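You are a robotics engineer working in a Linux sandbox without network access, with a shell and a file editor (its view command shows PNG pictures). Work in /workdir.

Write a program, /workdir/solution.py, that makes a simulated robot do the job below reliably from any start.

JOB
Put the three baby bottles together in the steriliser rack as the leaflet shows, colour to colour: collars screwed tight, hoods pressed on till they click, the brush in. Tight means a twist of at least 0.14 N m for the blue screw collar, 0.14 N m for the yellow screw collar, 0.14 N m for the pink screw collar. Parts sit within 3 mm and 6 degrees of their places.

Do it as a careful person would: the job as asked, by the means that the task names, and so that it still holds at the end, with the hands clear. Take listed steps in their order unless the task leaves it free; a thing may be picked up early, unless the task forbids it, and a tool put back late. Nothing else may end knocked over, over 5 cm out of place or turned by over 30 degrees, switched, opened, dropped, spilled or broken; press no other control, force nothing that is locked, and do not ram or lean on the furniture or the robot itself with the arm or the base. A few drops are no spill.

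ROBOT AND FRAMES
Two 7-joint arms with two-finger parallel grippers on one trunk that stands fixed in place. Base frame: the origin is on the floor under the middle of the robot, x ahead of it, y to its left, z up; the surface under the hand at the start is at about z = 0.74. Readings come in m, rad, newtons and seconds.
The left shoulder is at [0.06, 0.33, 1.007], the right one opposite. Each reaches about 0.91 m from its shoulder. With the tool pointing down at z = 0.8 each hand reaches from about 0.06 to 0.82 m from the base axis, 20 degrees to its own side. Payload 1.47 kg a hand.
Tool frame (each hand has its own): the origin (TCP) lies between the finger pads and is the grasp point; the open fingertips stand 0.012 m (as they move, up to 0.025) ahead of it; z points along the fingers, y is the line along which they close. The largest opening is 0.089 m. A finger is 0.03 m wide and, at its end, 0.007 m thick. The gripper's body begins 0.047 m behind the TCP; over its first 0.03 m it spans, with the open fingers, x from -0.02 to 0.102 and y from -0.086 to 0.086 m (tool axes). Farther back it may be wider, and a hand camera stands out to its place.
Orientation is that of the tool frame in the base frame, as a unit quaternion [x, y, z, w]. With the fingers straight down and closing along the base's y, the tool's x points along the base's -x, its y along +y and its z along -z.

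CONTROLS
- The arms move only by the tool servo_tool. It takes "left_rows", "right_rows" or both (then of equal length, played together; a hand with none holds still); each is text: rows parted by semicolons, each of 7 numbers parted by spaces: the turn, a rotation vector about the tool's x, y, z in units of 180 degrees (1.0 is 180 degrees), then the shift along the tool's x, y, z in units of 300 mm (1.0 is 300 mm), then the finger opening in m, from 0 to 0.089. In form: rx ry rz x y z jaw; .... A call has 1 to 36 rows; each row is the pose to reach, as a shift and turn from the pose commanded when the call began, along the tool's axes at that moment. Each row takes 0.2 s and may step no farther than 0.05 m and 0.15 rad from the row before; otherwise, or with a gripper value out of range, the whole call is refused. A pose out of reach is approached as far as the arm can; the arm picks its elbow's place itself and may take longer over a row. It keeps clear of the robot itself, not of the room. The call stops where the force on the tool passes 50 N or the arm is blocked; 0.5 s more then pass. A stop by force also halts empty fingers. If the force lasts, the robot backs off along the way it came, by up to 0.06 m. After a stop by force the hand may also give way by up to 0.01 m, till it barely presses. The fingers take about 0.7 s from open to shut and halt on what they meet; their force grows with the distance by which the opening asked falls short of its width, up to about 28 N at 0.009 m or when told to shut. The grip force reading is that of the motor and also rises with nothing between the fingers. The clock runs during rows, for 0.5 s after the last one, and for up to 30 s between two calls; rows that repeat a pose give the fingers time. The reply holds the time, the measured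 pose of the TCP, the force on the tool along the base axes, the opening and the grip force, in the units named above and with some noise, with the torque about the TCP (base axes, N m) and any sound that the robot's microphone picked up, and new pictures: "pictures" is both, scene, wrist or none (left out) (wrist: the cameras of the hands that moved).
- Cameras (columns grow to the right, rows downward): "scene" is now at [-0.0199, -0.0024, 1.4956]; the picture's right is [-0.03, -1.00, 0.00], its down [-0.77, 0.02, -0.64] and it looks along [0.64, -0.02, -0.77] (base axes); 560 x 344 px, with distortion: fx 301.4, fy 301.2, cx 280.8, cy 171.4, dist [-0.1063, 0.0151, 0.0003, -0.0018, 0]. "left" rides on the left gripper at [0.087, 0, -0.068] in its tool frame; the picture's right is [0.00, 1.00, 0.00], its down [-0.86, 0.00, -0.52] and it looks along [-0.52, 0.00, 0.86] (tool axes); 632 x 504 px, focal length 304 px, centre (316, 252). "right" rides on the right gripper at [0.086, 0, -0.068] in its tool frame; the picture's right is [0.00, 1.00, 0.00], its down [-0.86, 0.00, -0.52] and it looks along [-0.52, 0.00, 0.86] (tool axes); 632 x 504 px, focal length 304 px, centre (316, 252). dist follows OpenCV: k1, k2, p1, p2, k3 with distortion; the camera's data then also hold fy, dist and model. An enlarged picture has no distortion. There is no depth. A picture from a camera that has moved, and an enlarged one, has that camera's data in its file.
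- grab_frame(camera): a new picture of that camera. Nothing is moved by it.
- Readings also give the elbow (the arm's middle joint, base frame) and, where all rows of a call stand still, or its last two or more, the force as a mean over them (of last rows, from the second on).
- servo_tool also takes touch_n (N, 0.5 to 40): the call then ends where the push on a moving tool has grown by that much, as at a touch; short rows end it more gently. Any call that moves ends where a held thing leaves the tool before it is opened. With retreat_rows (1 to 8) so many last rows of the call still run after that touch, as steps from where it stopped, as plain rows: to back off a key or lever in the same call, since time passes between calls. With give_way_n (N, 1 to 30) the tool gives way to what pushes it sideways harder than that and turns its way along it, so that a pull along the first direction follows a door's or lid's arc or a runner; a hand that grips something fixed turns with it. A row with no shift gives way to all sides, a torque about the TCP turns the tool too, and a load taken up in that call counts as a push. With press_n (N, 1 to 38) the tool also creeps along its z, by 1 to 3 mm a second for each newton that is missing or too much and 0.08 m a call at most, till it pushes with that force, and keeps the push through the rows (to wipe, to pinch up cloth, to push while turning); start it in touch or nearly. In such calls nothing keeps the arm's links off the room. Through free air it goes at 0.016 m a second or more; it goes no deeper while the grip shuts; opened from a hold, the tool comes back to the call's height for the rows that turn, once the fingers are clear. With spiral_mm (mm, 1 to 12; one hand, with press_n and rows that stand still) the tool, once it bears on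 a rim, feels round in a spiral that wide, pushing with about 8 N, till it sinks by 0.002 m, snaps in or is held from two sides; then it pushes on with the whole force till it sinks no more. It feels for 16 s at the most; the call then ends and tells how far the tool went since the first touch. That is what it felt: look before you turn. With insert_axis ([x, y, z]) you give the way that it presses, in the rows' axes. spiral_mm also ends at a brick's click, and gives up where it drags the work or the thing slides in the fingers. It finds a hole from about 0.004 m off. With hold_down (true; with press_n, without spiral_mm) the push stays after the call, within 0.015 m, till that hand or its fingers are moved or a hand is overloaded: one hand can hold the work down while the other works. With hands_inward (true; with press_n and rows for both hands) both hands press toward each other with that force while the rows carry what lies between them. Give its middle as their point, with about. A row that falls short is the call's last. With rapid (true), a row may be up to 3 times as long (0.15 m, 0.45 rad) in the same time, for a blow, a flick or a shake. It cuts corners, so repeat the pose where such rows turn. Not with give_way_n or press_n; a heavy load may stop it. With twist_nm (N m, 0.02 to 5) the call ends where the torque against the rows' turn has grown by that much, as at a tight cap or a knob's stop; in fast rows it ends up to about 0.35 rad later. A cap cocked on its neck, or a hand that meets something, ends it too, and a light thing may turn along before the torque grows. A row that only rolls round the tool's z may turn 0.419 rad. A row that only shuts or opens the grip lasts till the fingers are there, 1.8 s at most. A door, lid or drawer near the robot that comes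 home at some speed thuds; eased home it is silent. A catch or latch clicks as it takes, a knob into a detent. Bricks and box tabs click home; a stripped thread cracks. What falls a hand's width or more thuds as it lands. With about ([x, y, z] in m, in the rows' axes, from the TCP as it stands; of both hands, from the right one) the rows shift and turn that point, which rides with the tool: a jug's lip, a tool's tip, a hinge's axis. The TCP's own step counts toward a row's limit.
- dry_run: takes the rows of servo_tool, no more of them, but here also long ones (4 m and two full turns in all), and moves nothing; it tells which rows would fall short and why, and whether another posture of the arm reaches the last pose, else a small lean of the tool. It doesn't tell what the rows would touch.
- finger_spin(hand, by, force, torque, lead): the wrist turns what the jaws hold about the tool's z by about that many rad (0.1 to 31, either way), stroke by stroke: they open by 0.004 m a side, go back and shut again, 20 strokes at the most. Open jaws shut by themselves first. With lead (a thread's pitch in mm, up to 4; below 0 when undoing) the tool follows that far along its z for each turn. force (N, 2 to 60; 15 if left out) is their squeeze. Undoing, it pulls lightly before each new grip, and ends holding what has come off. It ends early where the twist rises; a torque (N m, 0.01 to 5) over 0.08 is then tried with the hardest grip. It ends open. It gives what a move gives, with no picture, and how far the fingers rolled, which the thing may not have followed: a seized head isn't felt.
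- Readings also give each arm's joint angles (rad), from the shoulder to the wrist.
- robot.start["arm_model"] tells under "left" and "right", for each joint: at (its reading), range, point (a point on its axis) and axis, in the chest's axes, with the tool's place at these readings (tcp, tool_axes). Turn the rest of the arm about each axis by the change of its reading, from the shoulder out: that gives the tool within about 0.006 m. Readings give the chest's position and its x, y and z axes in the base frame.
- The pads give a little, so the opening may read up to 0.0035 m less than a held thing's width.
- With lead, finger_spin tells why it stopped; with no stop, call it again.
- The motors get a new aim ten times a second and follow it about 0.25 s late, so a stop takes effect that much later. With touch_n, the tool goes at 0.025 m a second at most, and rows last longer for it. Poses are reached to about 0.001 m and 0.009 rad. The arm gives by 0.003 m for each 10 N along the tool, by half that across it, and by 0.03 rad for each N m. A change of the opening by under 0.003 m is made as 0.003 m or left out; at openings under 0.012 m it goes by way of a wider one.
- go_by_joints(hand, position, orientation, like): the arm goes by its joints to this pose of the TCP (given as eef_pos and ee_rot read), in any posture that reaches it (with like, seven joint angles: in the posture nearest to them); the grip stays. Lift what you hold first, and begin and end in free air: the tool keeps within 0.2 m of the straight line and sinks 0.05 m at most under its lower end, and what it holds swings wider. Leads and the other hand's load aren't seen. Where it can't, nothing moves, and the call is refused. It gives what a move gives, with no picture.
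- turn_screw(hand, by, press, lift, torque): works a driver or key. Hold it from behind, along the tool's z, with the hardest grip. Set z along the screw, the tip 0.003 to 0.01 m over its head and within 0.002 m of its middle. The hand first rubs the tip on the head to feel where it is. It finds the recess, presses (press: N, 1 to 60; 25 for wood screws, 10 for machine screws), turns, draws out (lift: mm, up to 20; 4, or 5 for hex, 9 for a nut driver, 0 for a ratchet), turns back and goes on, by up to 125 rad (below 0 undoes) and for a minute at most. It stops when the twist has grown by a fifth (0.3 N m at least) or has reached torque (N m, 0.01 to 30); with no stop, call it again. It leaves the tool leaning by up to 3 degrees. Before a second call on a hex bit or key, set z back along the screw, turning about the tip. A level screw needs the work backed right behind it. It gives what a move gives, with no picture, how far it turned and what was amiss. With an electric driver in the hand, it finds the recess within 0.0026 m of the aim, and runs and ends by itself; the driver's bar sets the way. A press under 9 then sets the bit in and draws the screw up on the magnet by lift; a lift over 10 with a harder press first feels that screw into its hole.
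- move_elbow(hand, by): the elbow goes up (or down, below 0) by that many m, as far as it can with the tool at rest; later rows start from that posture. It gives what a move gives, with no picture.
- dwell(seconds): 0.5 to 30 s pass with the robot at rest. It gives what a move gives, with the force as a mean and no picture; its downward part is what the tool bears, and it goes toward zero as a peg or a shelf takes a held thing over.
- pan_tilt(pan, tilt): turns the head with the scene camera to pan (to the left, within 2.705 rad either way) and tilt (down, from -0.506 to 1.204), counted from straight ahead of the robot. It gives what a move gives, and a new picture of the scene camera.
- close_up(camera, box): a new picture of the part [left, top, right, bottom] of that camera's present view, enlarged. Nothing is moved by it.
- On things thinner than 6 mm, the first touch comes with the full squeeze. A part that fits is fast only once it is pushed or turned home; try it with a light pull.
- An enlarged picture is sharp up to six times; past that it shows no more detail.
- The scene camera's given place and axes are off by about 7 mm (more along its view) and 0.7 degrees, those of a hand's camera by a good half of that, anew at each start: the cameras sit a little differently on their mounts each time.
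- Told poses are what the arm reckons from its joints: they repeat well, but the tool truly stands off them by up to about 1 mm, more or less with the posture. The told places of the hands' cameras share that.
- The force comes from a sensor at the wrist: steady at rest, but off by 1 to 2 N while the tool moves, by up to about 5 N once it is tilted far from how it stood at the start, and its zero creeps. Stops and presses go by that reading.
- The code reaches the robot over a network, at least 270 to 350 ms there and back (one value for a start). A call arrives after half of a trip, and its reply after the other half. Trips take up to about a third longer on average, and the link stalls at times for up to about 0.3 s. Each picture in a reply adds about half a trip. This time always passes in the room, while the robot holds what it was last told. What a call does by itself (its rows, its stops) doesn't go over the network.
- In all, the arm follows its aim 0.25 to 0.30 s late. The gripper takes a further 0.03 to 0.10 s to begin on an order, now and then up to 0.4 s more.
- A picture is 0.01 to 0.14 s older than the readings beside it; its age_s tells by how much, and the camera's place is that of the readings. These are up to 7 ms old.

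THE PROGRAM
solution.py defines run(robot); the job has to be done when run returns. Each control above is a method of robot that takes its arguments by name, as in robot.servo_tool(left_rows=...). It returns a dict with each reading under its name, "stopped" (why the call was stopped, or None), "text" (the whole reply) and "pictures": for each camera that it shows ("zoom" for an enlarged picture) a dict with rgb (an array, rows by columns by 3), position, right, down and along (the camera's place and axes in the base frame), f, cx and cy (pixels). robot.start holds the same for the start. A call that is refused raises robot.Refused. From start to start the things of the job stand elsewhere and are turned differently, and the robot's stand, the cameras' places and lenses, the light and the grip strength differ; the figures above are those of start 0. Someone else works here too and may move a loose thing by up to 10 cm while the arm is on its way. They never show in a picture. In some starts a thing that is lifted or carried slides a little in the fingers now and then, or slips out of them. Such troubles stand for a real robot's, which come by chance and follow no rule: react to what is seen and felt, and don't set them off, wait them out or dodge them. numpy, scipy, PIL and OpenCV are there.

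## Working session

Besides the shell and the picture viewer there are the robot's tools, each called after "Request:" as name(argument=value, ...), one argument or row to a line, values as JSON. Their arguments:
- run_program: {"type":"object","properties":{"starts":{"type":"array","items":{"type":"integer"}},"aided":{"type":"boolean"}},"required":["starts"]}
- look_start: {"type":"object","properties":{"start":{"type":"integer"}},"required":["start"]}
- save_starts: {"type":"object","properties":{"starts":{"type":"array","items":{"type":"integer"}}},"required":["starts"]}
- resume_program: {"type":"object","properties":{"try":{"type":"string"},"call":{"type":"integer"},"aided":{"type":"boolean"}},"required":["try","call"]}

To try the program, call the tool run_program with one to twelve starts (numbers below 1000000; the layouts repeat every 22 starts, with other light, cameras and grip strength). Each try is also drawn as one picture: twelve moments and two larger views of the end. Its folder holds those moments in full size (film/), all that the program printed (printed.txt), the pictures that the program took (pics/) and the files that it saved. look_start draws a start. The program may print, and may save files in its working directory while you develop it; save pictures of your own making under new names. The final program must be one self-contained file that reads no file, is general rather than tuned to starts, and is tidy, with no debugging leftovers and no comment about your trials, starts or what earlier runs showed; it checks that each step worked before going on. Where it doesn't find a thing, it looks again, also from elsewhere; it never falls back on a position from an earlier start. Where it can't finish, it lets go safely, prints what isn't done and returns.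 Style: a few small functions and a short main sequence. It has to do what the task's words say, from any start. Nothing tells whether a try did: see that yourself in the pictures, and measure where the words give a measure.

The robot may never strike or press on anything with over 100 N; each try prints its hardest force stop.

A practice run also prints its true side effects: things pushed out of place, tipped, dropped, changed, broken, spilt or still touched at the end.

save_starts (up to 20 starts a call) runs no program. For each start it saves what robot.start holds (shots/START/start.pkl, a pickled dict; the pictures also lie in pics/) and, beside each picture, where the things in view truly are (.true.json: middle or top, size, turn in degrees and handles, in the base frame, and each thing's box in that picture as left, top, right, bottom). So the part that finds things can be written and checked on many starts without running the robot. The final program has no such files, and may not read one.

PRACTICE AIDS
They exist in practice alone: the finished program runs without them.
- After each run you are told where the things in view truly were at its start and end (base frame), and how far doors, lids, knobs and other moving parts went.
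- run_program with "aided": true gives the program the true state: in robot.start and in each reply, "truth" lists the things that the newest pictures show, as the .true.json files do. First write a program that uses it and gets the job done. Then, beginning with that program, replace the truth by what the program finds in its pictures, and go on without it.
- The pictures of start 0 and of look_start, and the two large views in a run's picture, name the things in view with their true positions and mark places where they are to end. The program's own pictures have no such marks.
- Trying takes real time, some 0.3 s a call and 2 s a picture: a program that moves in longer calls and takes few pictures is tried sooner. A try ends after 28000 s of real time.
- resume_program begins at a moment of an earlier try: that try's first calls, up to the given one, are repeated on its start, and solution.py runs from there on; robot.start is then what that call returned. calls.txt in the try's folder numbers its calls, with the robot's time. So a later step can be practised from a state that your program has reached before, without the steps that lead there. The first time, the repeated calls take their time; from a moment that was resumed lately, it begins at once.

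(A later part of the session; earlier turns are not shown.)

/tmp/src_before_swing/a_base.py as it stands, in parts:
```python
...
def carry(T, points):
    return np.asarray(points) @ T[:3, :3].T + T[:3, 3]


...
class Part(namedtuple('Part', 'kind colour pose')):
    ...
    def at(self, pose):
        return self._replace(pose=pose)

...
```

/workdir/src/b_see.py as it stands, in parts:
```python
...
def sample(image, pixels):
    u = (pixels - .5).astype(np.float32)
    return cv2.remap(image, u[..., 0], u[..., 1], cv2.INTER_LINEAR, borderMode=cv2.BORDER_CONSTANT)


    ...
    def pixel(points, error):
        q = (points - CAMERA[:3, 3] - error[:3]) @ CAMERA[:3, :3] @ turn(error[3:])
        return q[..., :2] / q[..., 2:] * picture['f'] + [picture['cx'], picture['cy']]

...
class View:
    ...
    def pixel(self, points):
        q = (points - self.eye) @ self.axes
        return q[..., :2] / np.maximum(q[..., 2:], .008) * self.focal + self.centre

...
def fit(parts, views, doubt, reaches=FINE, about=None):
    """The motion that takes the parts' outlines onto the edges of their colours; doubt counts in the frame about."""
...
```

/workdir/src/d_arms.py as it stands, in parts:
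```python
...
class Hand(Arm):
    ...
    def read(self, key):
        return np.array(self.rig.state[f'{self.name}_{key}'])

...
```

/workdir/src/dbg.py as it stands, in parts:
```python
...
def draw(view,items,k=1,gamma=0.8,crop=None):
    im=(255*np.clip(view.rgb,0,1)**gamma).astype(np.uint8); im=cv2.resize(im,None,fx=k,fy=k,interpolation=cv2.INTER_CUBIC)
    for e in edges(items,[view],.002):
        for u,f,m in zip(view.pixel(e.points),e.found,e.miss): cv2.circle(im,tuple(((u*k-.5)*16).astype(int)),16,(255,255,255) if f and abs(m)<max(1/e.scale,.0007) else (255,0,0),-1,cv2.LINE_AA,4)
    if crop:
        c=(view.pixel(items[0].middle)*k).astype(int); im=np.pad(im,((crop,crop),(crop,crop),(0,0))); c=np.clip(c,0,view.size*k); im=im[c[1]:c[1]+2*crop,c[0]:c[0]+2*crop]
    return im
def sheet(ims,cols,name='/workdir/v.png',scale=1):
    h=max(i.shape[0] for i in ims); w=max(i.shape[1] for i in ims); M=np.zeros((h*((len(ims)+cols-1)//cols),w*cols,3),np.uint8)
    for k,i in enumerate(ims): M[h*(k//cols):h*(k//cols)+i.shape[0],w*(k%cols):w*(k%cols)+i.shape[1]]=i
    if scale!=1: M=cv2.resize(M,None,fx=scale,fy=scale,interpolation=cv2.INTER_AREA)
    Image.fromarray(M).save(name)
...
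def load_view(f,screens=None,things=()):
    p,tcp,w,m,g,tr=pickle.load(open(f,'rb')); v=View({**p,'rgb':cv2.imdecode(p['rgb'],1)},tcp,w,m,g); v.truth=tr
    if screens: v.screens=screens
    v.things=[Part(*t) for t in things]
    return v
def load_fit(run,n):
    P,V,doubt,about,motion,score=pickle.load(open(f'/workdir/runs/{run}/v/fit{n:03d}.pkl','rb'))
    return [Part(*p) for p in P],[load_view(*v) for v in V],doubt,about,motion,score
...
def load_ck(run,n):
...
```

```bash
cd /workdir && cat > dev/vents.py <<'E'
import re,glob,sys
KIND=sys.argv[2] if len(sys.argv)>2 else 'vent'
for f in sorted(glob.glob(f'/workdir/runs/{sys.argv[1]}*/trace.txt')):
    for job in re.split(r'\n    == ',open(f).read())[1:]:
        if not job.startswith(KIND): continue
        job=job.split('TROUBLE')[0]+('TROUBLE' if 'TROUBLE' in job else '')
        L=job.split('\n'); way=[l for l in L if ' way ' in l]
        if not way: continue
        w=re.search(r'way (\w)\w+ cost=\S+ w=(\S+) slant=(\d+) tilt=(\d+) p=\[(.*?)\]',way[-1]); goal=[float(x) for x in w[5].split()]
        calls=[l for l in L if l.startswith('#')]
        if len(calls)<4: continue
        touch=[l for l in calls if 'touch_n' in l][-1]; p=eval(re.search(r'p=(\[.*?\])',touch)[1]); F=re.search(r'F=(\[.*?\])',touch)[1]
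        held=[l for l in L if 'held' in l and 'fit' in l][-4:]; e=re.search(r'err=\[(.*?)\] tilt (\S+)',held[0]) 
        base=[l for l in L if 'fit' in l and 'n=2' in l and 'held' not in l][-1]; b=re.search(r'err=\[(.*?)\]',base)
        ins=[l for l in L if 'fit' in l][-2:]; r=[re.search(r'score=(\S+).*tilt (\S+)',l) for l in ins]
        src=re.search(r'tilt \S+/(\S+)',[l for l in L if 'fit' in l][0])
        print(f.split('/')[-2][1:].replace('_start','/'),L[0].split()[1][0],L[0].split()[2],f'src{src[1] if src else "":>4} {w[1]} w{w[2][3:]} sl{w[3]:>3} short{(p[2]-goal[2])*1000:5.1f} held[{" ".join(e[1].split()[:2]) if e else ""}] {e[2] if e else ""} rack[{" ".join(b[1].split()[:2]) if b else ""}] ->',*[f'{x[1]} {x[2]}' for x in r if x],'!!' if job.endswith('TROUBLE') else '')
E
python3 dev/vents.py "04[56]" | awk '{print}' | sort -k8,8 -k9,9 | cut -c1-130
```

```text
45/23 y #67 src   0 r w40 sl  0 short  5.7 held[-1.3 -1.6] 0.3/0 rack[-0.3 -0.5] -> 0.85 0.0/0 0.86 1.6/0 
45/24 y #66 src   0 l w40 sl  0 short  4.7 held[-1.2 1.5] 0.3/1 rack[1.1 0.3] -> 0.76 0.1/8 0.85 8.8/8 !!
46/28 y #66 src   0 l w40 sl  0 short  5.6 held[-0.8 0.3] 0.5/0 rack[0.5 -1.2] -> 0.80 0.1/7 0.85 8.2/7 !!
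46/29 y #66 src   0 r w40 sl  0 short  6.2 held[-2.9 -2.3] 0.3/0 rack[-1.1 -1.2] -> 0.84 0.0/0 0.85 4.4/0 
45/24 p #87 src   8 r w17 sl  5 short -0.9 held[-4.2 -2.5] 0.3/4 rack[1.7 0.8] -> 0.79 0.1/0 0.79 4.6/0 
46/28 p #87 src   7 r w17 sl  7 short  0.0 held[-4.6 -2.1] 0.4/3 rack[-1. -0.2] -> 0.85 0.0/0 0.86 6.0/0 
45/32 y #87 src  62 l w40 sl 46 short 13.0 held[-0.6 -1.1] 0.3/1 rack[-0.9 -0.3] -> 0.75 0.1/0 0.77 2.0/0 
45/26 b #100 src  74 l w40 sl 55 short 12.6 held[0.8 -0.1] 0.1/6 rack[1.2 2.8] -> 0.82 0.0/0 0.84 5.6/0 
45/27 b #97 src  74 l w40 sl 56 short 11.4 held[0.8 0.4] 0.3/4 rack[-0.2 -0.7] -> 0.85 0.0/0 0.86 4.1/0 
45/25 p #82 src  86 r w40 sl 58 short  8.8 held[0.4 0.2] 0.1/1 rack[0.4 -1.6] -> 0.79 0.1/0 0.79 1.9/0 
46/29 p #80 src  74 l w40 sl 58 short 13.7 held[-1.3 -1.] 0.1/1 rack[-1. -1.4] -> 0.73 0.0/0 0.76 3.5/0 
45/12 b #94 src  74 r w40 sl 59 short  8.0 held[-0.6 0.4] 0.2/0 rack[-1.4 1.9] -> 0.77 0.1/0 0.77 2.1/0 
45/12 p #80 src  74 l w40 sl 59 short 14.6 held[-1.9 -1.] 0.1/2 rack[-1.9 -0.3] -> 0.78 0.1/0 0.78 1.0/0 
45/12 y #64 src  74 l w40 sl 59 short 15.2 held[-1.1 -0.8] 0.1/1 rack[-2.4 -0.7] -> 0.78 0.0/0 0.76 1.2/0 
45/23 p #81 src  74 l w40 sl 59 short 14.3 held[-0.4 0.9] 0.1/1 rack[-2. 0.7] -> 0.79 0.1/0 0.79 1.0/0 
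45/24 b #102 src  74 l w40 sl 59 short 14.4 held[-0.1 -0.8] 0.2/1 rack[] -> 0.80 0.1/0 0.80 1.5/0 
45/25 y #67 src  74 l w40 sl 59 short 14.7 held[-0.6 -0.2] 0.2/1 rack[-0.5 -1.] -> 0.79 0.0/0 0.79 1.3/0 
45/26 p #86 src  74 l w40 sl 59 short 16.6 held[0.9 0.3] 0.3/1 rack[-0.4 0.3] -> 0.75 0.0/0 0.78 1.5/0 
45/27 p #82 src  62 l w40 sl 59 short 11.5 held[-0.1 -0.6] 0.3/2 rack[0.1 1.] -> 0.86 0.0/0 0.86 1.2/0 
45/27 y #67 src  74 r w40 sl 59 short 14.8 held[-0.6 0.6] 0.2/1 rack[-0.7 1.] -> 0.78 0.0/0 0.78 0.7/0 
45/30 y #68 src  74 l w40 sl 59 short 12.7 held[-1.3 0.2] 0.2/1 rack[-1.7 0.9] -> 0.79 0.1/0 0.77 2.1/0 
45/32 p #102 src  86 r w40 sl 59 short 14.6 held[0. -0.3] 0.3/1 rack[0.6 -1.4] -> 0.79 0.1/0 0.79 1.5/0 
46/28 b #102 src  74 r w40 sl 59 short 14.9 held[-1.1 0.2] 0.4/1 rack[] -> 0.79 0.1/0 0.79 1.1/0 
45/23 b #96 src  74 l w40 sl 60 short  6.4 held[-0.8 0.8] 0.3/1 rack[-2. 0.7] -> 0.80 0.1/0 0.80 1.2/0 
45/24 y #118 src  74 l w40 sl 60 short 15.2 held[-0.3 -0.4] 0.2/1 rack[-1.4 -0.8] -> 0.80 0.1/0 0.80 1.2/0 
45/26 y #71 src  74 l w40 sl 60 short 15.7 held[1.5 1.] 0.1/1 rack[1.9 2.8] -> 0.79 0.1/0 0.78 1.5/0 
46/28 y #117 src  74 l w40 sl 60 short 15.3 held[-0.8 -0.6] 0.3/0 rack[-1.4 -1.6] -> 0.79 0.1/0 0.78 2.1/0 
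45/32 b #118 src  62 r w40 sl 72 short 15.7 held[0.6 0.3] 0.3/2 rack[-1.6 0.6] -> 0.68 0.1/0 0.66 6.7/0 
45/30 p #84 src  74 l w40 sl 74 short 12.9 held[0.3 1.8] 0.1/2 rack[-1.9 0.9] -> 0.56 0.1/8 0.70 3.7/8 
45/25 b #98 src  86 l w40 sl 76 short 15.4 held[0.9 1.7] 0.3/1 rack[1.8 1.] -> 0.55 0.0/0 0.65 3.7/0 
45/30 b #98 src  74 l w40 sl 93 short  1.4 held[-0. -3.] 0.1/5 rack[3.1 3.4] -> 0.83 0.0/0 0.84 0.6/0 Traceback (most recent call last):
  File "/workdir/dev/vents.py", line 9, in <module>
    w=re.search(r'way (\w)\w+ cost=\S+ w=(\S+) slant=(\d+) tilt=(\d+) p=\[(.*?)\]',way[-1]); goal=[float(x) for x in w[5].split()]
                                                                                                                     ~^^^
TypeError: 'NoneType' object is not subscriptable
```

```bash
cd /workdir && sed -i "s/way=\[l for l in L if ' way ' in l\]/way=[l for l in L if l.startswith('      way ')]/" dev/vents.py && python3 dev/vents.py "046" | sed 's/src */src/; s/sl */sl/' | grep -v "^46/2[89]" | sort -t' ' -k7.3,7n | cut -c1-130
```

```text
46/31 y #66 src0 l w40 sl0 short  4.1 held[-2.2 1.1] 0.2/0 rack[-0.8 1.] -> 0.46 0.0/0 0.44 1.9/0 
46/33 p #81 src0 l w40 sl0 short  6.0 held[-2. 0.1] 0.2/0 rack[-0.7 0.4] -> 0.73 0.1/9 0.85 9.8/9 !!
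46/33 y #66 src0 l w40 sl0 short  4.8 held[-1.7 0.8] 0.5/0 rack[-0.9 -1.1] -> 0.82 0.1/0 0.82 2.5/0 
46/36 y #67 src0 l w40 sl0 short  6.2 held[-1.1 1.4] 0.6/0 rack[1.1 -0.5] -> 0.73 0.0/0 0.76 4.8/0 
46/39 p #75 src0 l w40 sl0 short  5.0 held[-1.8 1.7] 0.1/0 rack[0.8 0.1] -> 0.56 0.0/0 0.58 5.5/0 
46/44 p #77 src0 r w40 sl0 short  5.1 held[-1.1 -2.1] 0.2/0 rack[-0.4 0.4] -> 0.78 0.1/8 0.85 8.7/8 !!
46/36 b #160 src25 l w30 sl1 short  1.2 held[0.2 1.4] 29.3/25 rack[2.5 2.1] -> 0.56 30.4/25 0.57 27.5/25 !!
46/36 p #82 src0 l w40 sl1 short  6.1 held[-0.1 1.1] 0.2/1 rack[1.2 -0.8] -> 0.84 0.0/0 0.85 4.0/0 
46/40 p #143 src16 l w17 sl1 short  0.0 held[-4. 2.3] 0.2/3 rack[1.2 0.5] -> 0.37 0.0/0 0.39 7.2/0 
46/33 b #101 src9 l w17 sl2 short -0.1 held[-4.6 0.9] 0.4/1 rack[-0.4 -0.] -> 0.75 0.0/0 0.65 3.4/0 
46/40 b #107 src7 l w17 sl4 short -2.4 held[-3.4 1.5] 0.5/2 rack[-1. -0.3] -> 0.53 0.1/0 0.54 7.3/0 
46/44 y #107 src8 r w17 sl4 short  1.3 held[-3.5 -1.9] 0.1/3 rack[-0.9 0.4] -> 0.78 0.0/0 0.75 4.5/0 
46/44 p #197 src9 l w17 sl5 short -0.1 held[-2. 4.3] 0.2/4 rack[0.8 1.5] -> 0.70 0.0/0 0.68 4.6/0 
46/36 b #179 src0 l w17 sl8 short -1.0 held[-3.2 0.7] 0.1/4 rack[0.7 -0.4] -> 0.86 0.0/0 0.86 0.2/0 
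46/38 b #105 src10 l w17 sl16 short -0.9 held[-0.1 1.5] 0.1/2 rack[-1.4 0.4] -> 0.86 0.0/0 0.86 4.8/0 
46/39 b #90 src64 l w40 sl46 short 15.3 held[-0.6 0.7] 0.1/0 rack[] -> 0.74 0.1/0 0.77 1.9/0 
46/40 y #77 src62 l w40 sl47 short 13.9 held[-0.7 -1.4] 0.3/1 rack[0.4 -0.6] -> 0.63 0.0/7 0.82 8.5/7 !!
46/34 b #98 src74 l w40 sl54 short 14.5 held[-1.1 -1.9] 0.3/1 rack[-1.3 -0.8] -> 0.81 0.1/0 0.82 1.9/0 
46/42 b #96 src74 l w40 sl56 short 14.6 held[-0.2 -0.5] 0.3/1 rack[0.8 1.2] -> 0.80 0.2/0 0.80 1.6/0 
46/36 b #96 src74 l w40 sl58 short  7.2 held[0.4 0.4] 0.2/2 rack[0.9 1.7] -> 0.83 0.0/0 0.84 2.8/0 
46/42 p #82 src74 l w40 sl58 short 15.2 held[-0.2 -0.5] 0.4/1 rack[0.2 -0.7] -> 0.78 0.0/0 0.77 0.7/0 
46/34 y #66 src74 l w40 sl59 short 14.8 held[-1.3 -0.8] 0.1/1 rack[-1.4 -0.5] -> 0.78 0.1/0 0.77 1.8/0 
46/40 y #122 src74 l w40 sl59 short 15.0 held[-0.4 -0.8] 0.3/1 rack[-2.2 -2.] -> 0.48 0.1/16 0.81 13.4/16 !!
46/40 y #158 src74 l w40 sl59 short 15.2 held[-1.2 -0.2] 0.2/1 rack[-1.2 -0.1] -> 0.78 0.1/0 0.78 1.6/0 
46/42 y #66 src74 l w40 sl59 short 14.9 held[0.4 -0.] 0.0/1 rack[0.2 0.5] -> 0.73 0.0/0 0.73 0.5/0 
46/43 y #68 src74 l w40 sl59 short 14.6 held[-0.8 -0.7] 0.2/1 rack[0.5 0.3] -> 0.80 0.1/0 0.78 1.2/0 
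46/31 b #95 src74 l w40 sl60 short 14.3 held[-0.5 0.4] 0.2/1 rack[0.2 1.8] -> 0.79 0.1/0 0.79 0.9/0 
46/31 p #81 src74 l w40 sl60 short 14.7 held[-0.2 0.6] 0.1/1 rack[-0.7 0.] -> 0.75 0.1/0 0.74 0.5/0 
46/33 p #116 src74 l w40 sl60 short 15.2 held[0.1 -0.6] 0.4/1 rack[-1.5 -0.9] -> 0.75 0.1/0 0.75 0.8/0 
46/34 p #82 src74 r w40 sl60 short  7.2 held[-0.5 0.5] 0.1/0 rack[-1.4 -0.5] -> 0.78 0.1/0 0.79 1.1/0 
46/38 y #68 src74 l w40 sl60 short 15.0 held[-0.8 -0.5] 0.1/1 rack[-1.4 -0.6] -> 0.80 0.1/0 0.77 1.1/0 
46/39 y #104 src74 l w40 sl60 short 14.3 held[-0.5 0.5] 0.3/1 rack[-1.7 -1.6] -> 0.79 0.1/0 0.78 1.7/0 
46/38 p #84 src86 l w40 sl71 short 15.3 held[-0.3 0.6] 0.2/3 rack[-1.3 0.3] -> 0.40 0.1/10 0.64 12.5/10 !!
46/43 p #83 src86 r w40 sl73 short 13.8 held[-0.2 -0.4] 0.4/3 rack[1.1 -1.8] -> 0.50 0.0/0 0.61 4.8/0 
46/38 p #120 src74 l w40 sl76 short 12.9 held[3.5 2.3] 0.3/6 rack[-1.7 0.1] -> 0.85 0.0/0 0.85 0.9/0 
46/43 b #99 src86 l w40 sl88 short  4.1 held[-0.3 -0.7] 0.3/3 rack[0.7 1.2] -> 0.74 0.0/0 0.73 0.9/0 
46/44 p #122 src74 l w40 sl88 short 13.6 held[0.6 0.4] 0.4/1 rack[-2.2 -2.1] -> 0.58 0.0/10 0.74 7.3/10 
46/44 b #138 src74 l w40 sl91 short -3.4 held[0.3 -0.2] 0.3/1 rack[1.8 1.8] -> 0.25 0.3/0 0.27 5.8/0 !!
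```

```bash
cd /workdir && for a in "44 69 71" "44 99 101" "39 67 69" "40 99 101"; do set -- $a; echo "-- $1"; ./t3 046_start$1 $2 $3 130; done; echo; ./t3 046_start44 138 176 140
```

```text
-- 44
#69 {r3} p=[0.5193,0.1365,0.9416] F=[-0.1,1.4,0.8] w=0.0553 
#70 go_by {right} p=[0.448,0.0224,0.9411] F=[-0.1,0.3,-1.0] w=0.0553 
#71 {pic,r2} p=[0.4487,0.0228,0.937] F=[-0.1,0.2,-0.7] w=0.0553 
 fit71 vent n=1 was=0.00 score=0.00 d=[0. 0. 0.] rot=0.0 err=[0.3 0.7 0.9] tilt 0.0/0
 TROUBLE the vent is not where it was
-- 44
#99 go_by {right} p=[0.2995,-0.3564,1.0602] F=[0.1,0.1,0.6] w=0.0887 
#100 go_by {left} p=[0.5375,-0.0489,1.0268] F=[0.1,0.3,0.0] w=0.0887 
#101 {pic,l2} p=[0.5376,-0.0488,1.0269] F=[0.4,0.4,-0.3] w=0.0264 
 fit102 vent n=1 was=0.07 score=0.21 d=[ 6. -6. -0.3] rot=20.3 err=[ 5.6 -5.8 -1. ] tilt 20.9/8
 TROUBLE the vent is not where it was
-- 39
#67 go_by {right} p=[0.2998,-0.3059,1.0596] F=[-0.7,0.0,0.2] w=0.0649 
#68 go_by {left} p=[0.4823,0.5152,0.9362] F=[0.2,0.0,-0.2] w=0.0651 
#69 {pic,l2} p=[0.4822,0.5153,0.9363] F=[0.0,-0.2,-0.6] w=0.0499 
 fit71 vent n=1 was=0.09 score=0.16 d=[-0.1 -0.9 0. ] rot=0.0 err=[-0.1 0.2 0.6] tilt 0.0/0
 TROUBLE the vent is not where it was
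-- 40
#99 go_by {right} p=[0.2994,-0.2579,1.0598] F=[-0.2,-0.7,1.1] w=0.0887 
#100 go_by {left} p=[0.5362,0.1472,1.0271] F=[0.1,-0.2,0.3] w=0.0887 
#101 {pic,l2} p=[0.5373,0.1453,1.0271] F=[-0.1,-0.3,0.4] w=0.0268 
 fit115 vent n=1 was=0.15 score=0.27 d=[ 8.9 0.7 -0.4] rot=20.2 err=[ 8.7 0.9 -0.2] tilt 26.9/7
 TROUBLE the vent is not where it was

#138 {pic,l7} p=[0.4531,-0.0872,0.9311] F=[-0.3,1.3,-0.8] w=0.0503 
 fit143 vent n=1 was=0.13 score=0.58 d=[1.6 1.5 3.3] rot=0.0 err=[2.5 1.4 0.3] tilt 0.0/10
 fit144 vent n=1 was=0.13 score=0.74 d=[1.5 1.4 3.9] rot=7.2 err=[2.3 1.3 0.9] tilt 7.3/10
 == vent blue #138
#139 {l5} p=[0.4545,-0.0869,1.1439] F=[0.0,0.9,-1.0] w=0.0503 
#140 go_by {left} p=[0.5423,0.1799,1.1439] F=[0.4,0.4,-0.7] w=0.0503 
#141 go_by {left} p=[0.6309,0.4483,1.1436] F=[0.0,0.5,-0.7] w=0.0503 
#142 {pic,l8} p=[0.7777,0.4727,0.8945] F=[-0.4,0.4,0.1] w=0.0503 
 fit145 vent n=1 was=0.72 score=0.78 d=[ 0.1 -0.3 0.7] rot=1.0 err=[-0.8 -0.2 1.8] tilt 74.1/74
#143 {pic,l3,T6} p=[0.7863,0.4776,0.8209] F=[-0.3,0.3,-0.6] w=0.0503 
 fit146 vent n=2 was=0.80 score=0.85 d=[-0.1 -0. -0.8] rot=0.5 err=[-0.8 -0.2 1. ] tilt 74.6/74
#144 {l2,T6} p=[0.7959,0.4834,0.7752] F=[-0.1,0.5,-0.7] w=0.0503 
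#145 {l1} p=[0.7959,0.4833,0.7753] F=[-0.2,0.7,-0.5] w=0.0384 
#146 {pic,l4} p=[0.7965,0.4837,0.825] F=[-0.1,0.5,-0.6] w=0.0384 
 fit147 held vent n=1 was=0.62 score=0.68 d=[-0.4 -0.6 -0.7] rot=0.8 err=[-2.2 -0.6 -0.2] tilt 75.4/74
 way left cost=4.2 w=0.040 slant=91 tilt=91 p=[0.5513 0.1589 0.8743]
#147 {l2} p=[0.7774,0.4796,0.8753] F=[-0.3,0.6,-0.8] w=0.0384 
#148 go_by {left} p=[0.6773,0.3378,0.9237] F=[0.1,0.3,-0.5] w=0.0384 
#149 go_by {left} p=[0.5768,0.1959,0.972] F=[0.7,0.2,-0.4] w=0.0384 
#150 {pic,l2} p=[0.5768,0.196,0.972] F=[0.3,0.3,-0.5] w=0.0384 
 fit151 held vent n=1 was=0.70 score=0.70 d=[0. 0. 0.] rot=0.2 err=[ 0.5 -0. -1.3] tilt 0.2/1
 fit155 yellow bottle n=1 was=0.16 score=0.52 d=[ 3.9 3.6 -0.2] rot=0.0 err=[ 1.7 1.5 -0.2] tilt 0.0/0
#151 {pic,l3,T6} p=[0.5548,0.1621,0.9428] F=[0.2,0.2,-0.5] w=0.0384 
 fit156 held vent n=1 was=0.65 score=0.65 d=[-0.2 -0.3 -0.2] rot=0.2 err=[ 0.3 -0.2 -1.7] tilt 0.3/1
 fit160 yellow bottle n=2 was=0.59 score=0.58 d=[0.1 0.3 0. ] rot=0.0 err=[1.8 1.8 0. ] tilt 0.0/0
#152 {l1,T6} p=[0.5548,0.1623,0.9429] F=[0.4,0.3,-0.5] w=0.0384 
#153 {l2,T6} p=[0.5548,0.1624,0.8709] F=[0.5,0.3,-0.4] w=0.0384 
#154 {l1} p=[0.5546,0.1625,0.8708] F=[0.4,0.2,-0.6] w=0.0503 
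#155 {pic,l6} p=[0.6001,0.2291,0.9096] F=[0.5,0.1,-0.6] w=0.0503 
 fit161 vent n=1 was=0.00 score=0.00 d=[0. 0. 0.] rot=0.0 err=[ 1.2 96.8 0. ] tilt 0.0/0
 fit162 vent n=1 was=0.00 score=0.00 d=[0. 0. 0.] rot=0.0 err=[ 1.2 96.8 0. ] tilt 0.0/0
 fit163 blue bottle n=1 was=0.09 score=0.25 d=[1.7 2.8 0.3] rot=0.3 err=[ 3.9 99.6 0.3] tilt 0.3/0
 fit164 blue bottle n=1 was=0.09 score=0.27 d=[-0.9 0.3 -4. ] rot=5.8 err=[ 1.3 97.1 -4. ] tilt 5.8/0
 TROUBLE the part does not sit in its place
#156 go_by {left} p=[0.3003,0.4637,1.0596] F=[0.1,0.7,-0.5] w=0.05 
 fit165 vent n=4 was=0.24 score=0.79 d=[-1.1 -1.6 3.8] rot=0.1 err=[2.9 1.8 0.8] tilt 0.1/10
 fit166 vent n=4 was=0.24 score=0.91 d=[-4.9 -1.9 3.8] rot=9.8 err=[-1. 1.5 0.8] tilt 9.8/10
 fit167 vent n=1 was=0.24 score=0.33 d=[-1.2 0.2 0.1] rot=0.0 err=[-2. 1.5 0.1] tilt 0.0/0
 fit168 vent n=1 was=0.24 score=0.37 d=[ 0.5 1.8 -1.7] rot=7.7 err=[-0.4 3.1 -1.7] tilt 7.7/0
 fit169 blue bottle n=4 was=0.18 score=0.29 d=[-0.4 0.2 -4.5] rot=0.1 err=[-0.1 96.5 -4.5] tilt 0.1/0
 fit170 blue bottle n=4 was=0.18 score=0.33 d=[-0.9 -2.7 -7.6] rot=9.2 err=[-0.6 93.7 -7.6] tilt 9.2/0
 survey #161 rack [0.5431 0.0534 0.76 ] 12 loose; 4 done
 == bottle blue #161
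 way right cost=2.9 w=0.055 slant=120 tilt=31 p=[ 0.2921 -0.3482 0.7758]
#162 go_by {left} p=[0.3005,0.4635,1.0601] F=[-0.1,-0.1,-0.4] w=0.0887 
#163 go_by {right} p=[0.3331,-0.3441,0.9343] F=[0.1,-0.2,-0.1] w=0.0884 
#164 {pic,r3} p=[0.3329,-0.344,0.8845] F=[0.0,-0.2,0.0] w=0.0644 
 fit171 blue bottle n=1 was=0.82 score=0.86 d=[ 2.6 -0.2 1.1] rot=0.6 err=[0.9 0.6 1. ] tilt 89.8/90
#165 {pic,r3,T6} p=[0.3172,-0.3458,0.8163] F=[0.2,-0.1,0.2] w=0.0644 
 fit172 blue bottle n=2 was=0.85 score=0.86 d=[-0.6 -0.1 -0.4] rot=0.1 err=[0.3 0.5 0.6] tilt 89.7/90
#166 {r2,T6} p=[0.2916,-0.3487,0.776] F=[0.0,0.1,-0.2] w=0.0644 
#167 {r1} p=[0.2919,-0.3486,0.7762] F=[-0.1,0.1,0.0] w=0.0547 
#168 {pic,r4} p=[0.2915,-0.3488,0.8261] F=[0.2,0.0,-0.9] w=0.0547 
 fit173 held blue bottle n=1 was=0.00 score=0.00 d=[0. 0. 0.] rot=0.0 err=[-1.2 0.2 0.7] tilt 89.8/90
 way right cost=0.8 w=0.055 slant=120 tilt=30 p=[0.3961 0.343 0.7761]
#169 {r4} p=[0.2911,-0.3495,1.0013] F=[0.0,0.0,-0.4] w=0.0547 
#170 go_by {right} p=[0.3515,0.2791,1.0009] F=[-0.2,-1.0,-0.7] w=0.0547 
#171 {r4} p=[0.3957,0.3424,0.8258] F=[-0.1,-0.7,-0.8] w=0.0547 
#172 {r2,T6} p=[0.3962,0.3433,0.7762] F=[-0.8,-1.7,3.6] w=0.0547 
#173 {r1} p=[0.3962,0.3432,0.7762] F=[-0.2,-0.8,-0.4] w=0.0648 
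#174 {pic,r7} p=[0.4161,0.3086,0.882] F=[-0.2,-1.0,-0.3] w=0.0648 
 TROUBLE the blue bottle had to be moved first
#175 {r2} p=[0.3954,0.2813,0.9564] F=[0.1,-1.2,0.1] w=0.0648 
#176 go_by {right} p=[0.2998,-0.356,1.0598] F=[0.2,0.1,0.1] w=0.0648 
```

```bash
cd /workdir && ./t3 046_start44 52 69 150; src/py <<'E'
ims=[]
for run,n in (('046_start44',71),('046_start44',102),('046_start39',71),('046_start40',115),('046_start31',71),('045_start24',71)):
    P,V,doubt,about,motion,score=load_fit(run,n); v=V[-1]
    a=draw(v,P,k=3,crop=150); c=(v.pixel(P[0].middle)*3).astype(int)
    m=np.pad(cv2.resize(v.masks['teal'],None,fx=3,fy=3),150)[c[1]:c[1]+300,c[0]:c[0]+300]
    ims+= [a,np.dstack([m]*3)]
sheet(ims,4)
E
```

```text
#52 {r1} p=[0.541,-0.0428,0.8386] F=[0.1,-0.4,-0.1] w=0.0648 
#53 {pic,r7} p=[0.5224,-0.0545,0.9531] F=[0.2,-0.5,0.1] w=0.0648 
 fit51 pink bottle n=1 was=0.00 score=0.00 d=[0. 0. 0.] rot=0.0 err=[-0.6 0.1 0. ] tilt 0.0/0
 fit52 pink bottle n=1 was=0.00 score=0.00 d=[0. 0. 0.] rot=0.0 err=[-0.6 0.1 0. ] tilt 0.0/0
 == bottle blue #53
#54 go_by {right} p=[0.6237,-0.4999,0.8832] F=[0.2,-0.9,-0.3] w=0.0648 
#55 {pic,r2} p=[0.6237,-0.4996,0.8833] F=[0.2,-0.7,-0.2] w=0.0648 
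 fit53 blue bottle n=1 was=0.53 score=0.92 d=[ 1. -0.3 -1.1] rot=1.1 err=[-0. 0.5 -0.5] tilt 91.2/90
#56 {pic,r3,T6} p=[0.6248,-0.4832,0.8113] F=[0.1,-0.8,-0.1] w=0.0648 
 fit54 blue bottle n=2 was=0.95 score=0.95 d=[-0. 0.1 0.1] rot=0.2 err=[-0. 0.6 -0.3] tilt 91.4/90
#57 {r2,T6} p=[0.625,-0.4598,0.7738] F=[0.1,-1.1,0.4] w=0.0648 
#58 {r1} p=[0.6248,-0.4599,0.7736] F=[0.1,-1.1,0.3] w=0.0547 
#59 {pic,r4} p=[0.625,-0.4604,0.8241] F=[0.0,-1.4,-0.7] w=0.0547 
 fit55 held blue bottle n=1 was=0.85 score=0.87 d=[-0.2 -0.2 -0.4] rot=0.6 err=[0. 0.9 0.5] tilt 90.9/90
 way right cost=1.4 w=0.055 slant=60 tilt=60 p=[0.5383 0.1514 0.8352]
#60 {r5} p=[0.6029,-0.45,1.0237] F=[0.1,-1.3,-0.4] w=0.0547 
#61 go_by {right} p=[0.547,-0.1558,1.0241] F=[0.0,0.8,-0.4] w=0.0547 
#62 go_by {right} p=[0.4913,0.1368,1.0235] F=[0.2,0.7,0.4] w=0.0547 
#63 {pic,r4} p=[0.5057,0.1726,0.9254] F=[-0.4,1.0,0.5] w=0.0547 
 fit59 held blue bottle n=1 was=0.84 score=0.85 d=[ 0. -0. -0.] rot=0.1 err=[-1.4 0.2 -0.8] tilt 0.2/1
 fit63 yellow ring n=1 was=0.62 score=0.88 d=[-0.1 -0.4 -0.8] rot=0.0 
#64 {pic,r3,T6} p=[0.5384,0.151,0.8736] F=[-0.1,1.0,0.6] w=0.0547 
 fit64 held blue bottle n=1 was=0.85 score=0.85 d=[-0. -0.1 -0. ] rot=0.1 err=[-0.7 -0.4 -0.6] tilt 0.3/1
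 fit68 yellow ring n=2 was=0.68 score=0.87 d=[-0.1 0.5 -0.5] rot=0.0 
#65 {r1,T6} p=[0.5384,0.1511,0.8732] F=[-0.2,1.0,0.4] w=0.0547 
#66 {r25,T6} p=[0.54,0.153,0.8346] F=[0.5,1.9,0.7] w=0.0547 stopped in row 25: TOUCH
#67 {r1} p=[0.54,0.153,0.8345] F=[-0.2,1.4,0.9] w=0.0648 
#68 {pic,r7} p=[0.5313,0.1608,0.8412] F=[-0.2,1.5,0.6] w=0.0648 right hand out of reach,approached as far as the arm can: row 1 (row 1: the arm is str
 fit69 blue bottle n=1 was=0.50 score=0.85 d=[ 1.4 -0.2 -0.5] rot=0.2 err=[-0.6 -0.1 -0.5] tilt 0.2/0
 fit70 blue bottle n=1 was=0.50 score=0.85 d=[ 1.2 0.1 -0.9] rot=1.3 err=[-0.8 0.2 -0.9] tilt 1.3/0
 == vent yellow #68
#69 {r3} p=[0.5193,0.1365,0.9416] F=[-0.1,1.4,0.8] w=0.0553 
```

View /workdir/v.png

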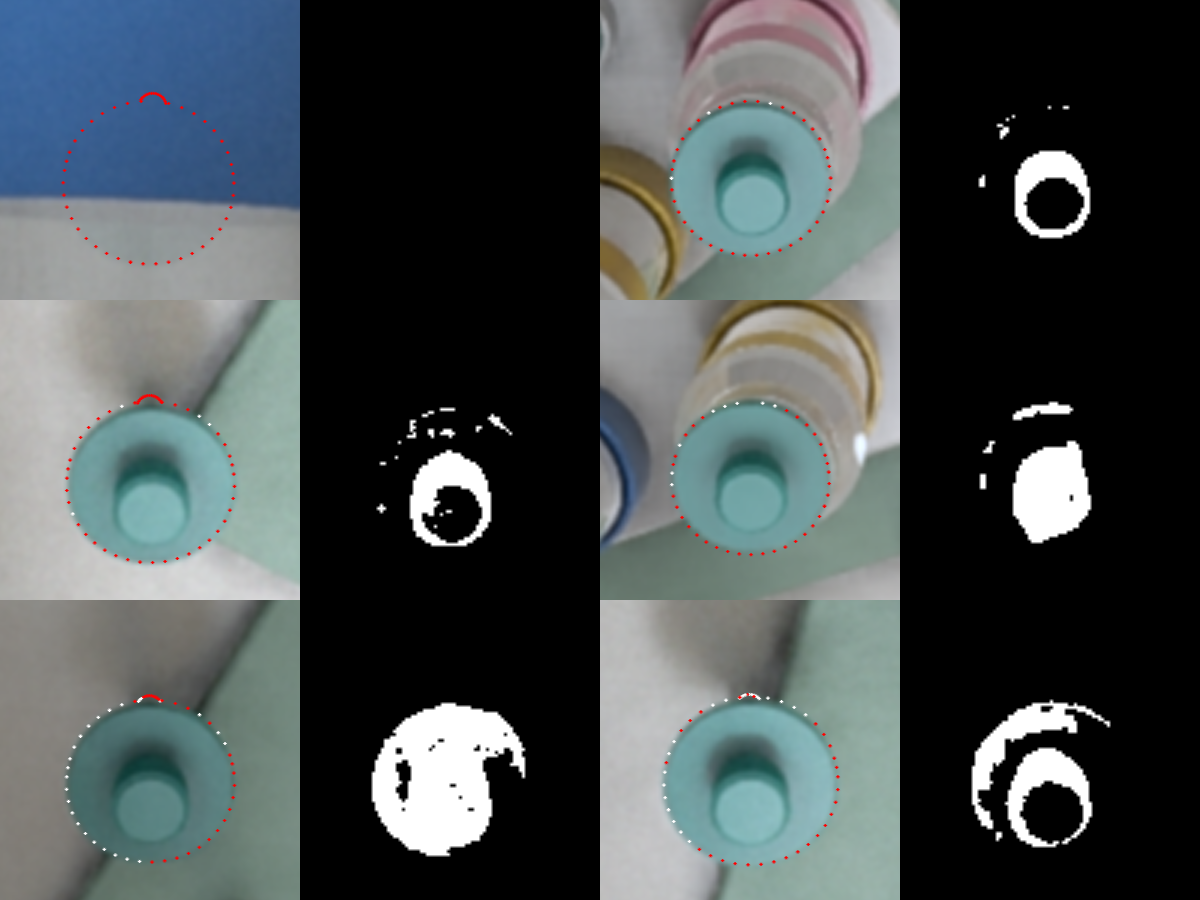

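```bash
cd /workdir && grep -h "out of reach" runs/04[2-6]*/trace.txt | sed -E 's/ F=.* q=/ q=/; s/ t=[0-9.]+ real=[0-9]+//; s/approached as far as the arm can//; s/, /,/g' | cut -c1-260; sed -n '/^#6[3-7] /p' runs/046_start44/trace.txt | grep -o "^#[0-9]*\|q=\[.*\]" | paste - -; grep -A1 "^      way right cost=1.4 w=0.055 slant=60" runs/046_start44/trace.txt | head -1
```

```text
#136 servo {'pictures': 'wrist','left_rows': 3,'touch_n': 6} p=[0.7401,0.1895,0.8484] q=[0.18,1.29,-0.01,0.33,0.07,1.62,2.09] left hand out of reach,: row 2 (row 2: the arm is stretched; short by 0.014 m and 0.035 rad)
#137 servo {'left_rows': 3,'touch_n': 6} p=[0.7389,0.1897,0.847] q=[0.18,1.32,-0.01,0.27,0.07,1.65,2.09] left hand out of reach,: row 1 (row 1: the arm is stretched; short by 0.011 m and 0.07 rad)
#140 servo {'pictures': 'wrist','left_rows': 7} p=[0.7381,0.1905,0.8582] q=[0.18,1.25,-0.01,0.36,0.07,1.62,2.09] left hand out of reach,: row 1 (row 1: the arm is stretched; short by 0.011 m and 0.0 rad)
#187 servo {'pictures': 'wrist','left_rows': 3,'touch_n': 6} p=[0.7406,0.1882,0.8671] q=[0.18,1.2,0.05,0.44,0.0,1.58,2.14] left hand out of reach,: row 2 (row 2: the arm is stretched; short by 0.033 m and 0.07 rad)
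#403 servo {'pictures': 'wrist','left_rows': 7} p=[0.678,0.3648,0.9542] q=[-0.23,1.13,0.03,0.36,0.4,1.99,0.94] left hand out of reach,: row 4 (row 4: the arm is stretched; short by 0.01 m and 0.0 rad)
#397 servo {'pictures': 'wrist','left_rows': 7} p=[0.5129,-0.1349,0.9718] q=[1.08,1.17,-0.06,0.36,-0.67,1.91,-1.27] left hand out of reach,: row 5 (row 5: the arm is stretched; short by 0.021 m and 0.0 rad)
#44 servo {'right_rows': 3} p=[0.8121,-0.2311,0.9006] q=[0.07,1.46,0.25,-0.05,-0.0,1.48,0.06] right hand out of reach,: row 2 (row 2: joint 4 at its end (1 is at the shoulder); short by 0.012 m and 0.0 rad)
#166 servo {'pictures': 'wrist','left_rows': 3,'touch_n': 6} p=[0.7929,0.403,0.8607] q=[-0.11,1.27,-0.02,0.36,0.06,1.44,-0.14] left hand out of reach,: row 2 (row 2: the arm is stretched; short by 0.032 m and 0.07 rad)
#167 servo {'left_rows': 2,'touch_n': 6} p=[0.793,0.4029,0.8554] q=[-0.11,1.27,-0.02,0.36,0.06,1.43,-0.14] left hand out of reach,: row 1 (row 1: the arm is stretched; short by 0.035 m and 0.035 rad)
#170 servo {'pictures': 'wrist','left_rows': 7} p=[0.7881,0.4041,0.8822] q=[-0.11,1.23,-0.02,0.37,0.06,1.47,-0.14] left hand out of reach,: row 2 (row 2: the arm is stretched; short by 0.008 m and 0.0 rad)
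#68 servo {'pictures': 'wrist','right_rows': 7} p=[0.5313,0.1608,0.8412] q=[1.13,1.42,-0.07,0.4,-0.9,1.72,-1.19] right hand out of reach,: row 1 (row 1: the arm is stretched; short by 0.007 m and 0.0 rad)
#63	q=[1.15, 0.9, 0.01, 1.1, -1.03, 1.5, -1.11]
#64	q=[1.09, 0.94, -0.01, 1.16, -1.06, 1.39, -1.05]
#65	q=[1.09, 0.94, -0.01, 1.16, -1.06, 1.39, -1.05]
#66	q=[1.11, 1.34, -0.05, 0.55, -0.92, 1.66, -1.14]
#67	q=[1.11, 1.34, -0.05, 0.55, -0.92, 1.66, -1.14]
      way right cost=1.4 w=0.055 slant=60 tilt=60 p=[0.5383 0.1514 0.8352] q=[ 1.12  1.01 -0.06  1.15 -1.03  1.34 -1.02]
```

```bash
cd /workdir && src/py <<'E'
import glob,re,os
out={'flange':[],'board':[],'table':[]}; per=[]
def hs(v,P):
    u=v.pixel(P); ok=((u>5)&(u<v.size-5)).all(1)&(sample(v.open,u[None])[0]>250)
    c=sample(v.rgb,u[None]); h=cv2.cvtColor(c,cv2.COLOR_RGB2HSV)[0]; return h[ok]
for run in sorted(glob.glob('/workdir/runs/04[56]*')):
    name=os.path.basename(run); F=[];B=[]
    sc,rig=load_ck(name,5)
    for m in re.finditer(r'fit(\d+) vent n=1 was=\S+ score=(\S+) d=\S*.*?rot=0\.\d err=.*tilt (\S+)/0',open(run+'/trace.txt').read()):
        P,V,doubt,about,motion,score=load_fit(name,int(m[1])); v=V[-1]; p=P[0].at(motion@P[0].pose)
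        if score<.1: continue
        a=np.linspace(0,6.28,40); h=hs(v,carry(p.pose,np.c_[.017*np.cos(a),.017*np.sin(a),.0623+0*a]))
        if len(h)>10: F.append(np.median(h,0))
    for f in sorted(glob.glob(run+'/v/0*.pkl'))[::6]:
        v=load_view(f); x,y=np.meshgrid(np.arange(-.15,.15,.01),np.arange(-.39,.39,.01)); h=hs(v,carry(sc.board,np.c_[x.ravel(),y.ravel(),0*x.ravel()]))
        h=h[(h[:,0]>100)&(h[:,0]<200)&(h[:,1]<.4)&(h[:,2]>.15)]
        if len(h)>100: B.append(np.r_[np.percentile(h[:,0],[50,90]),np.percentile(h[:,1],[50,90])])
    F=np.array(F);B=np.array(B)
    print(name[1:],'flange hue %.0f..%.0f sat %.2f..%.2f'%(F[:,0].min(),F[:,0].max(),F[:,1].min(),F[:,1].max()),'| board hue med %.0f..%.0f p90 max %.0f sat %.2f..%.2f p90 %.2f'%(B[:,0].min(),B[:,0].max(),B[:,1].max(),B[:,2].min(),B[:,2].max(),B[:,3].max()))
E
```

```text
45_start12 flange hue 177..178 sat 0.54..0.55 | board hue med 140..154 p90 max 159 sat 0.16..0.20 p90 0.21
45_start23 flange hue 178..182 sat 0.50..0.58 | board hue med 147..162 p90 max 166 sat 0.18..0.20 p90 0.22
45_start24 flange hue 177..183 sat 0.34..0.58 | board hue med 134..156 p90 max 163 sat 0.16..0.20 p90 0.21
45_start25 flange hue 172..177 sat 0.49..0.56 | board hue med 129..153 p90 max 159 sat 0.16..0.18 p90 0.20
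45_start26 flange hue 176..179 sat 0.50..0.57 | board hue med 140..154 p90 max 159 sat 0.16..0.18 p90 0.20
45_start27 flange hue 178..181 sat 0.55..0.63 | board hue med 149..161 p90 max 167 sat 0.18..0.22 p90 0.24
45_start30 flange hue 178..179 sat 0.58..0.59 | board hue med 149..163 p90 max 169 sat 0.19..0.22 p90 0.22
45_start32 flange hue 178..178 sat 0.41..0.63 | board hue med 145..157 p90 max 161 sat 0.17..0.20 p90 0.21
46_start28 flange hue 178..183 sat 0.38..0.55 | board hue med 135..155 p90 max 162 sat 0.16..0.20 p90 0.21
46_start29 flange hue 178..182 sat 0.50..0.64 | board hue med 145..161 p90 max 166 sat 0.17..0.21 p90 0.22
46_start31 flange hue 176..182 sat 0.37..0.55 | board hue med 143..157 p90 max 162 sat 0.17..0.20 p90 0.21
46_start33 flange hue 177..184 sat 0.39..0.55 | board hue med 145..157 p90 max 166 sat 0.18..0.20 p90 0.23
46_start34 flange hue 177..179 sat 0.58..0.60 | board hue med 145..158 p90 max 161 sat 0.18..0.20 p90 0.21
46_start36 flange hue 179..183 sat 0.39..0.58 | board hue med 142..162 p90 max 174 sat 0.17..0.22 p90 0.24
46_start38 flange hue 70..179 sat 0.03..0.63 | board hue med 146..161 p90 max 164 sat 0.18..0.20 p90 0.22
46_start39 flange hue 175..182 sat 0.34..0.55 | board hue med 142..158 p90 max 173 sat 0.16..0.20 p90 0.22
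46_start40 flange hue 178..183 sat 0.35..0.57 | board hue med 140..158 p90 max 169 sat 0.17..0.20 p90 0.22
46_start42 flange hue 175..178 sat 0.54..0.59 | board hue med 126..157 p90 max 161 sat 0.17..0.19 p90 0.20Traceback (most recent call last):
  File "/tmp/run_9877.py", line 1572, in <module>
    sc,rig=load_ck(name,5)
           ~~~~~~~^^^^^^^^
  File "/tmp/run_9877.py", line 1557, in load_ck
    c=pickle.load(open(f'/workdir/runs/{run}/ck_{n:04d}.pkl','rb')); sc=Scene(); sc.board,sc.rack,sc.leaflet,sc.done,L=c['scene']; sc.loose=[Part(*p) for p in L]
                  ~~~~^^^^^^^^^^^^^^^^^^^^^^^^^^^^^^^^^^^^^^^^^^^^
FileNotFoundError: [Errno 2] No such file or directory: '/workdir/runs/046_start43/ck_0005.pkl'
```

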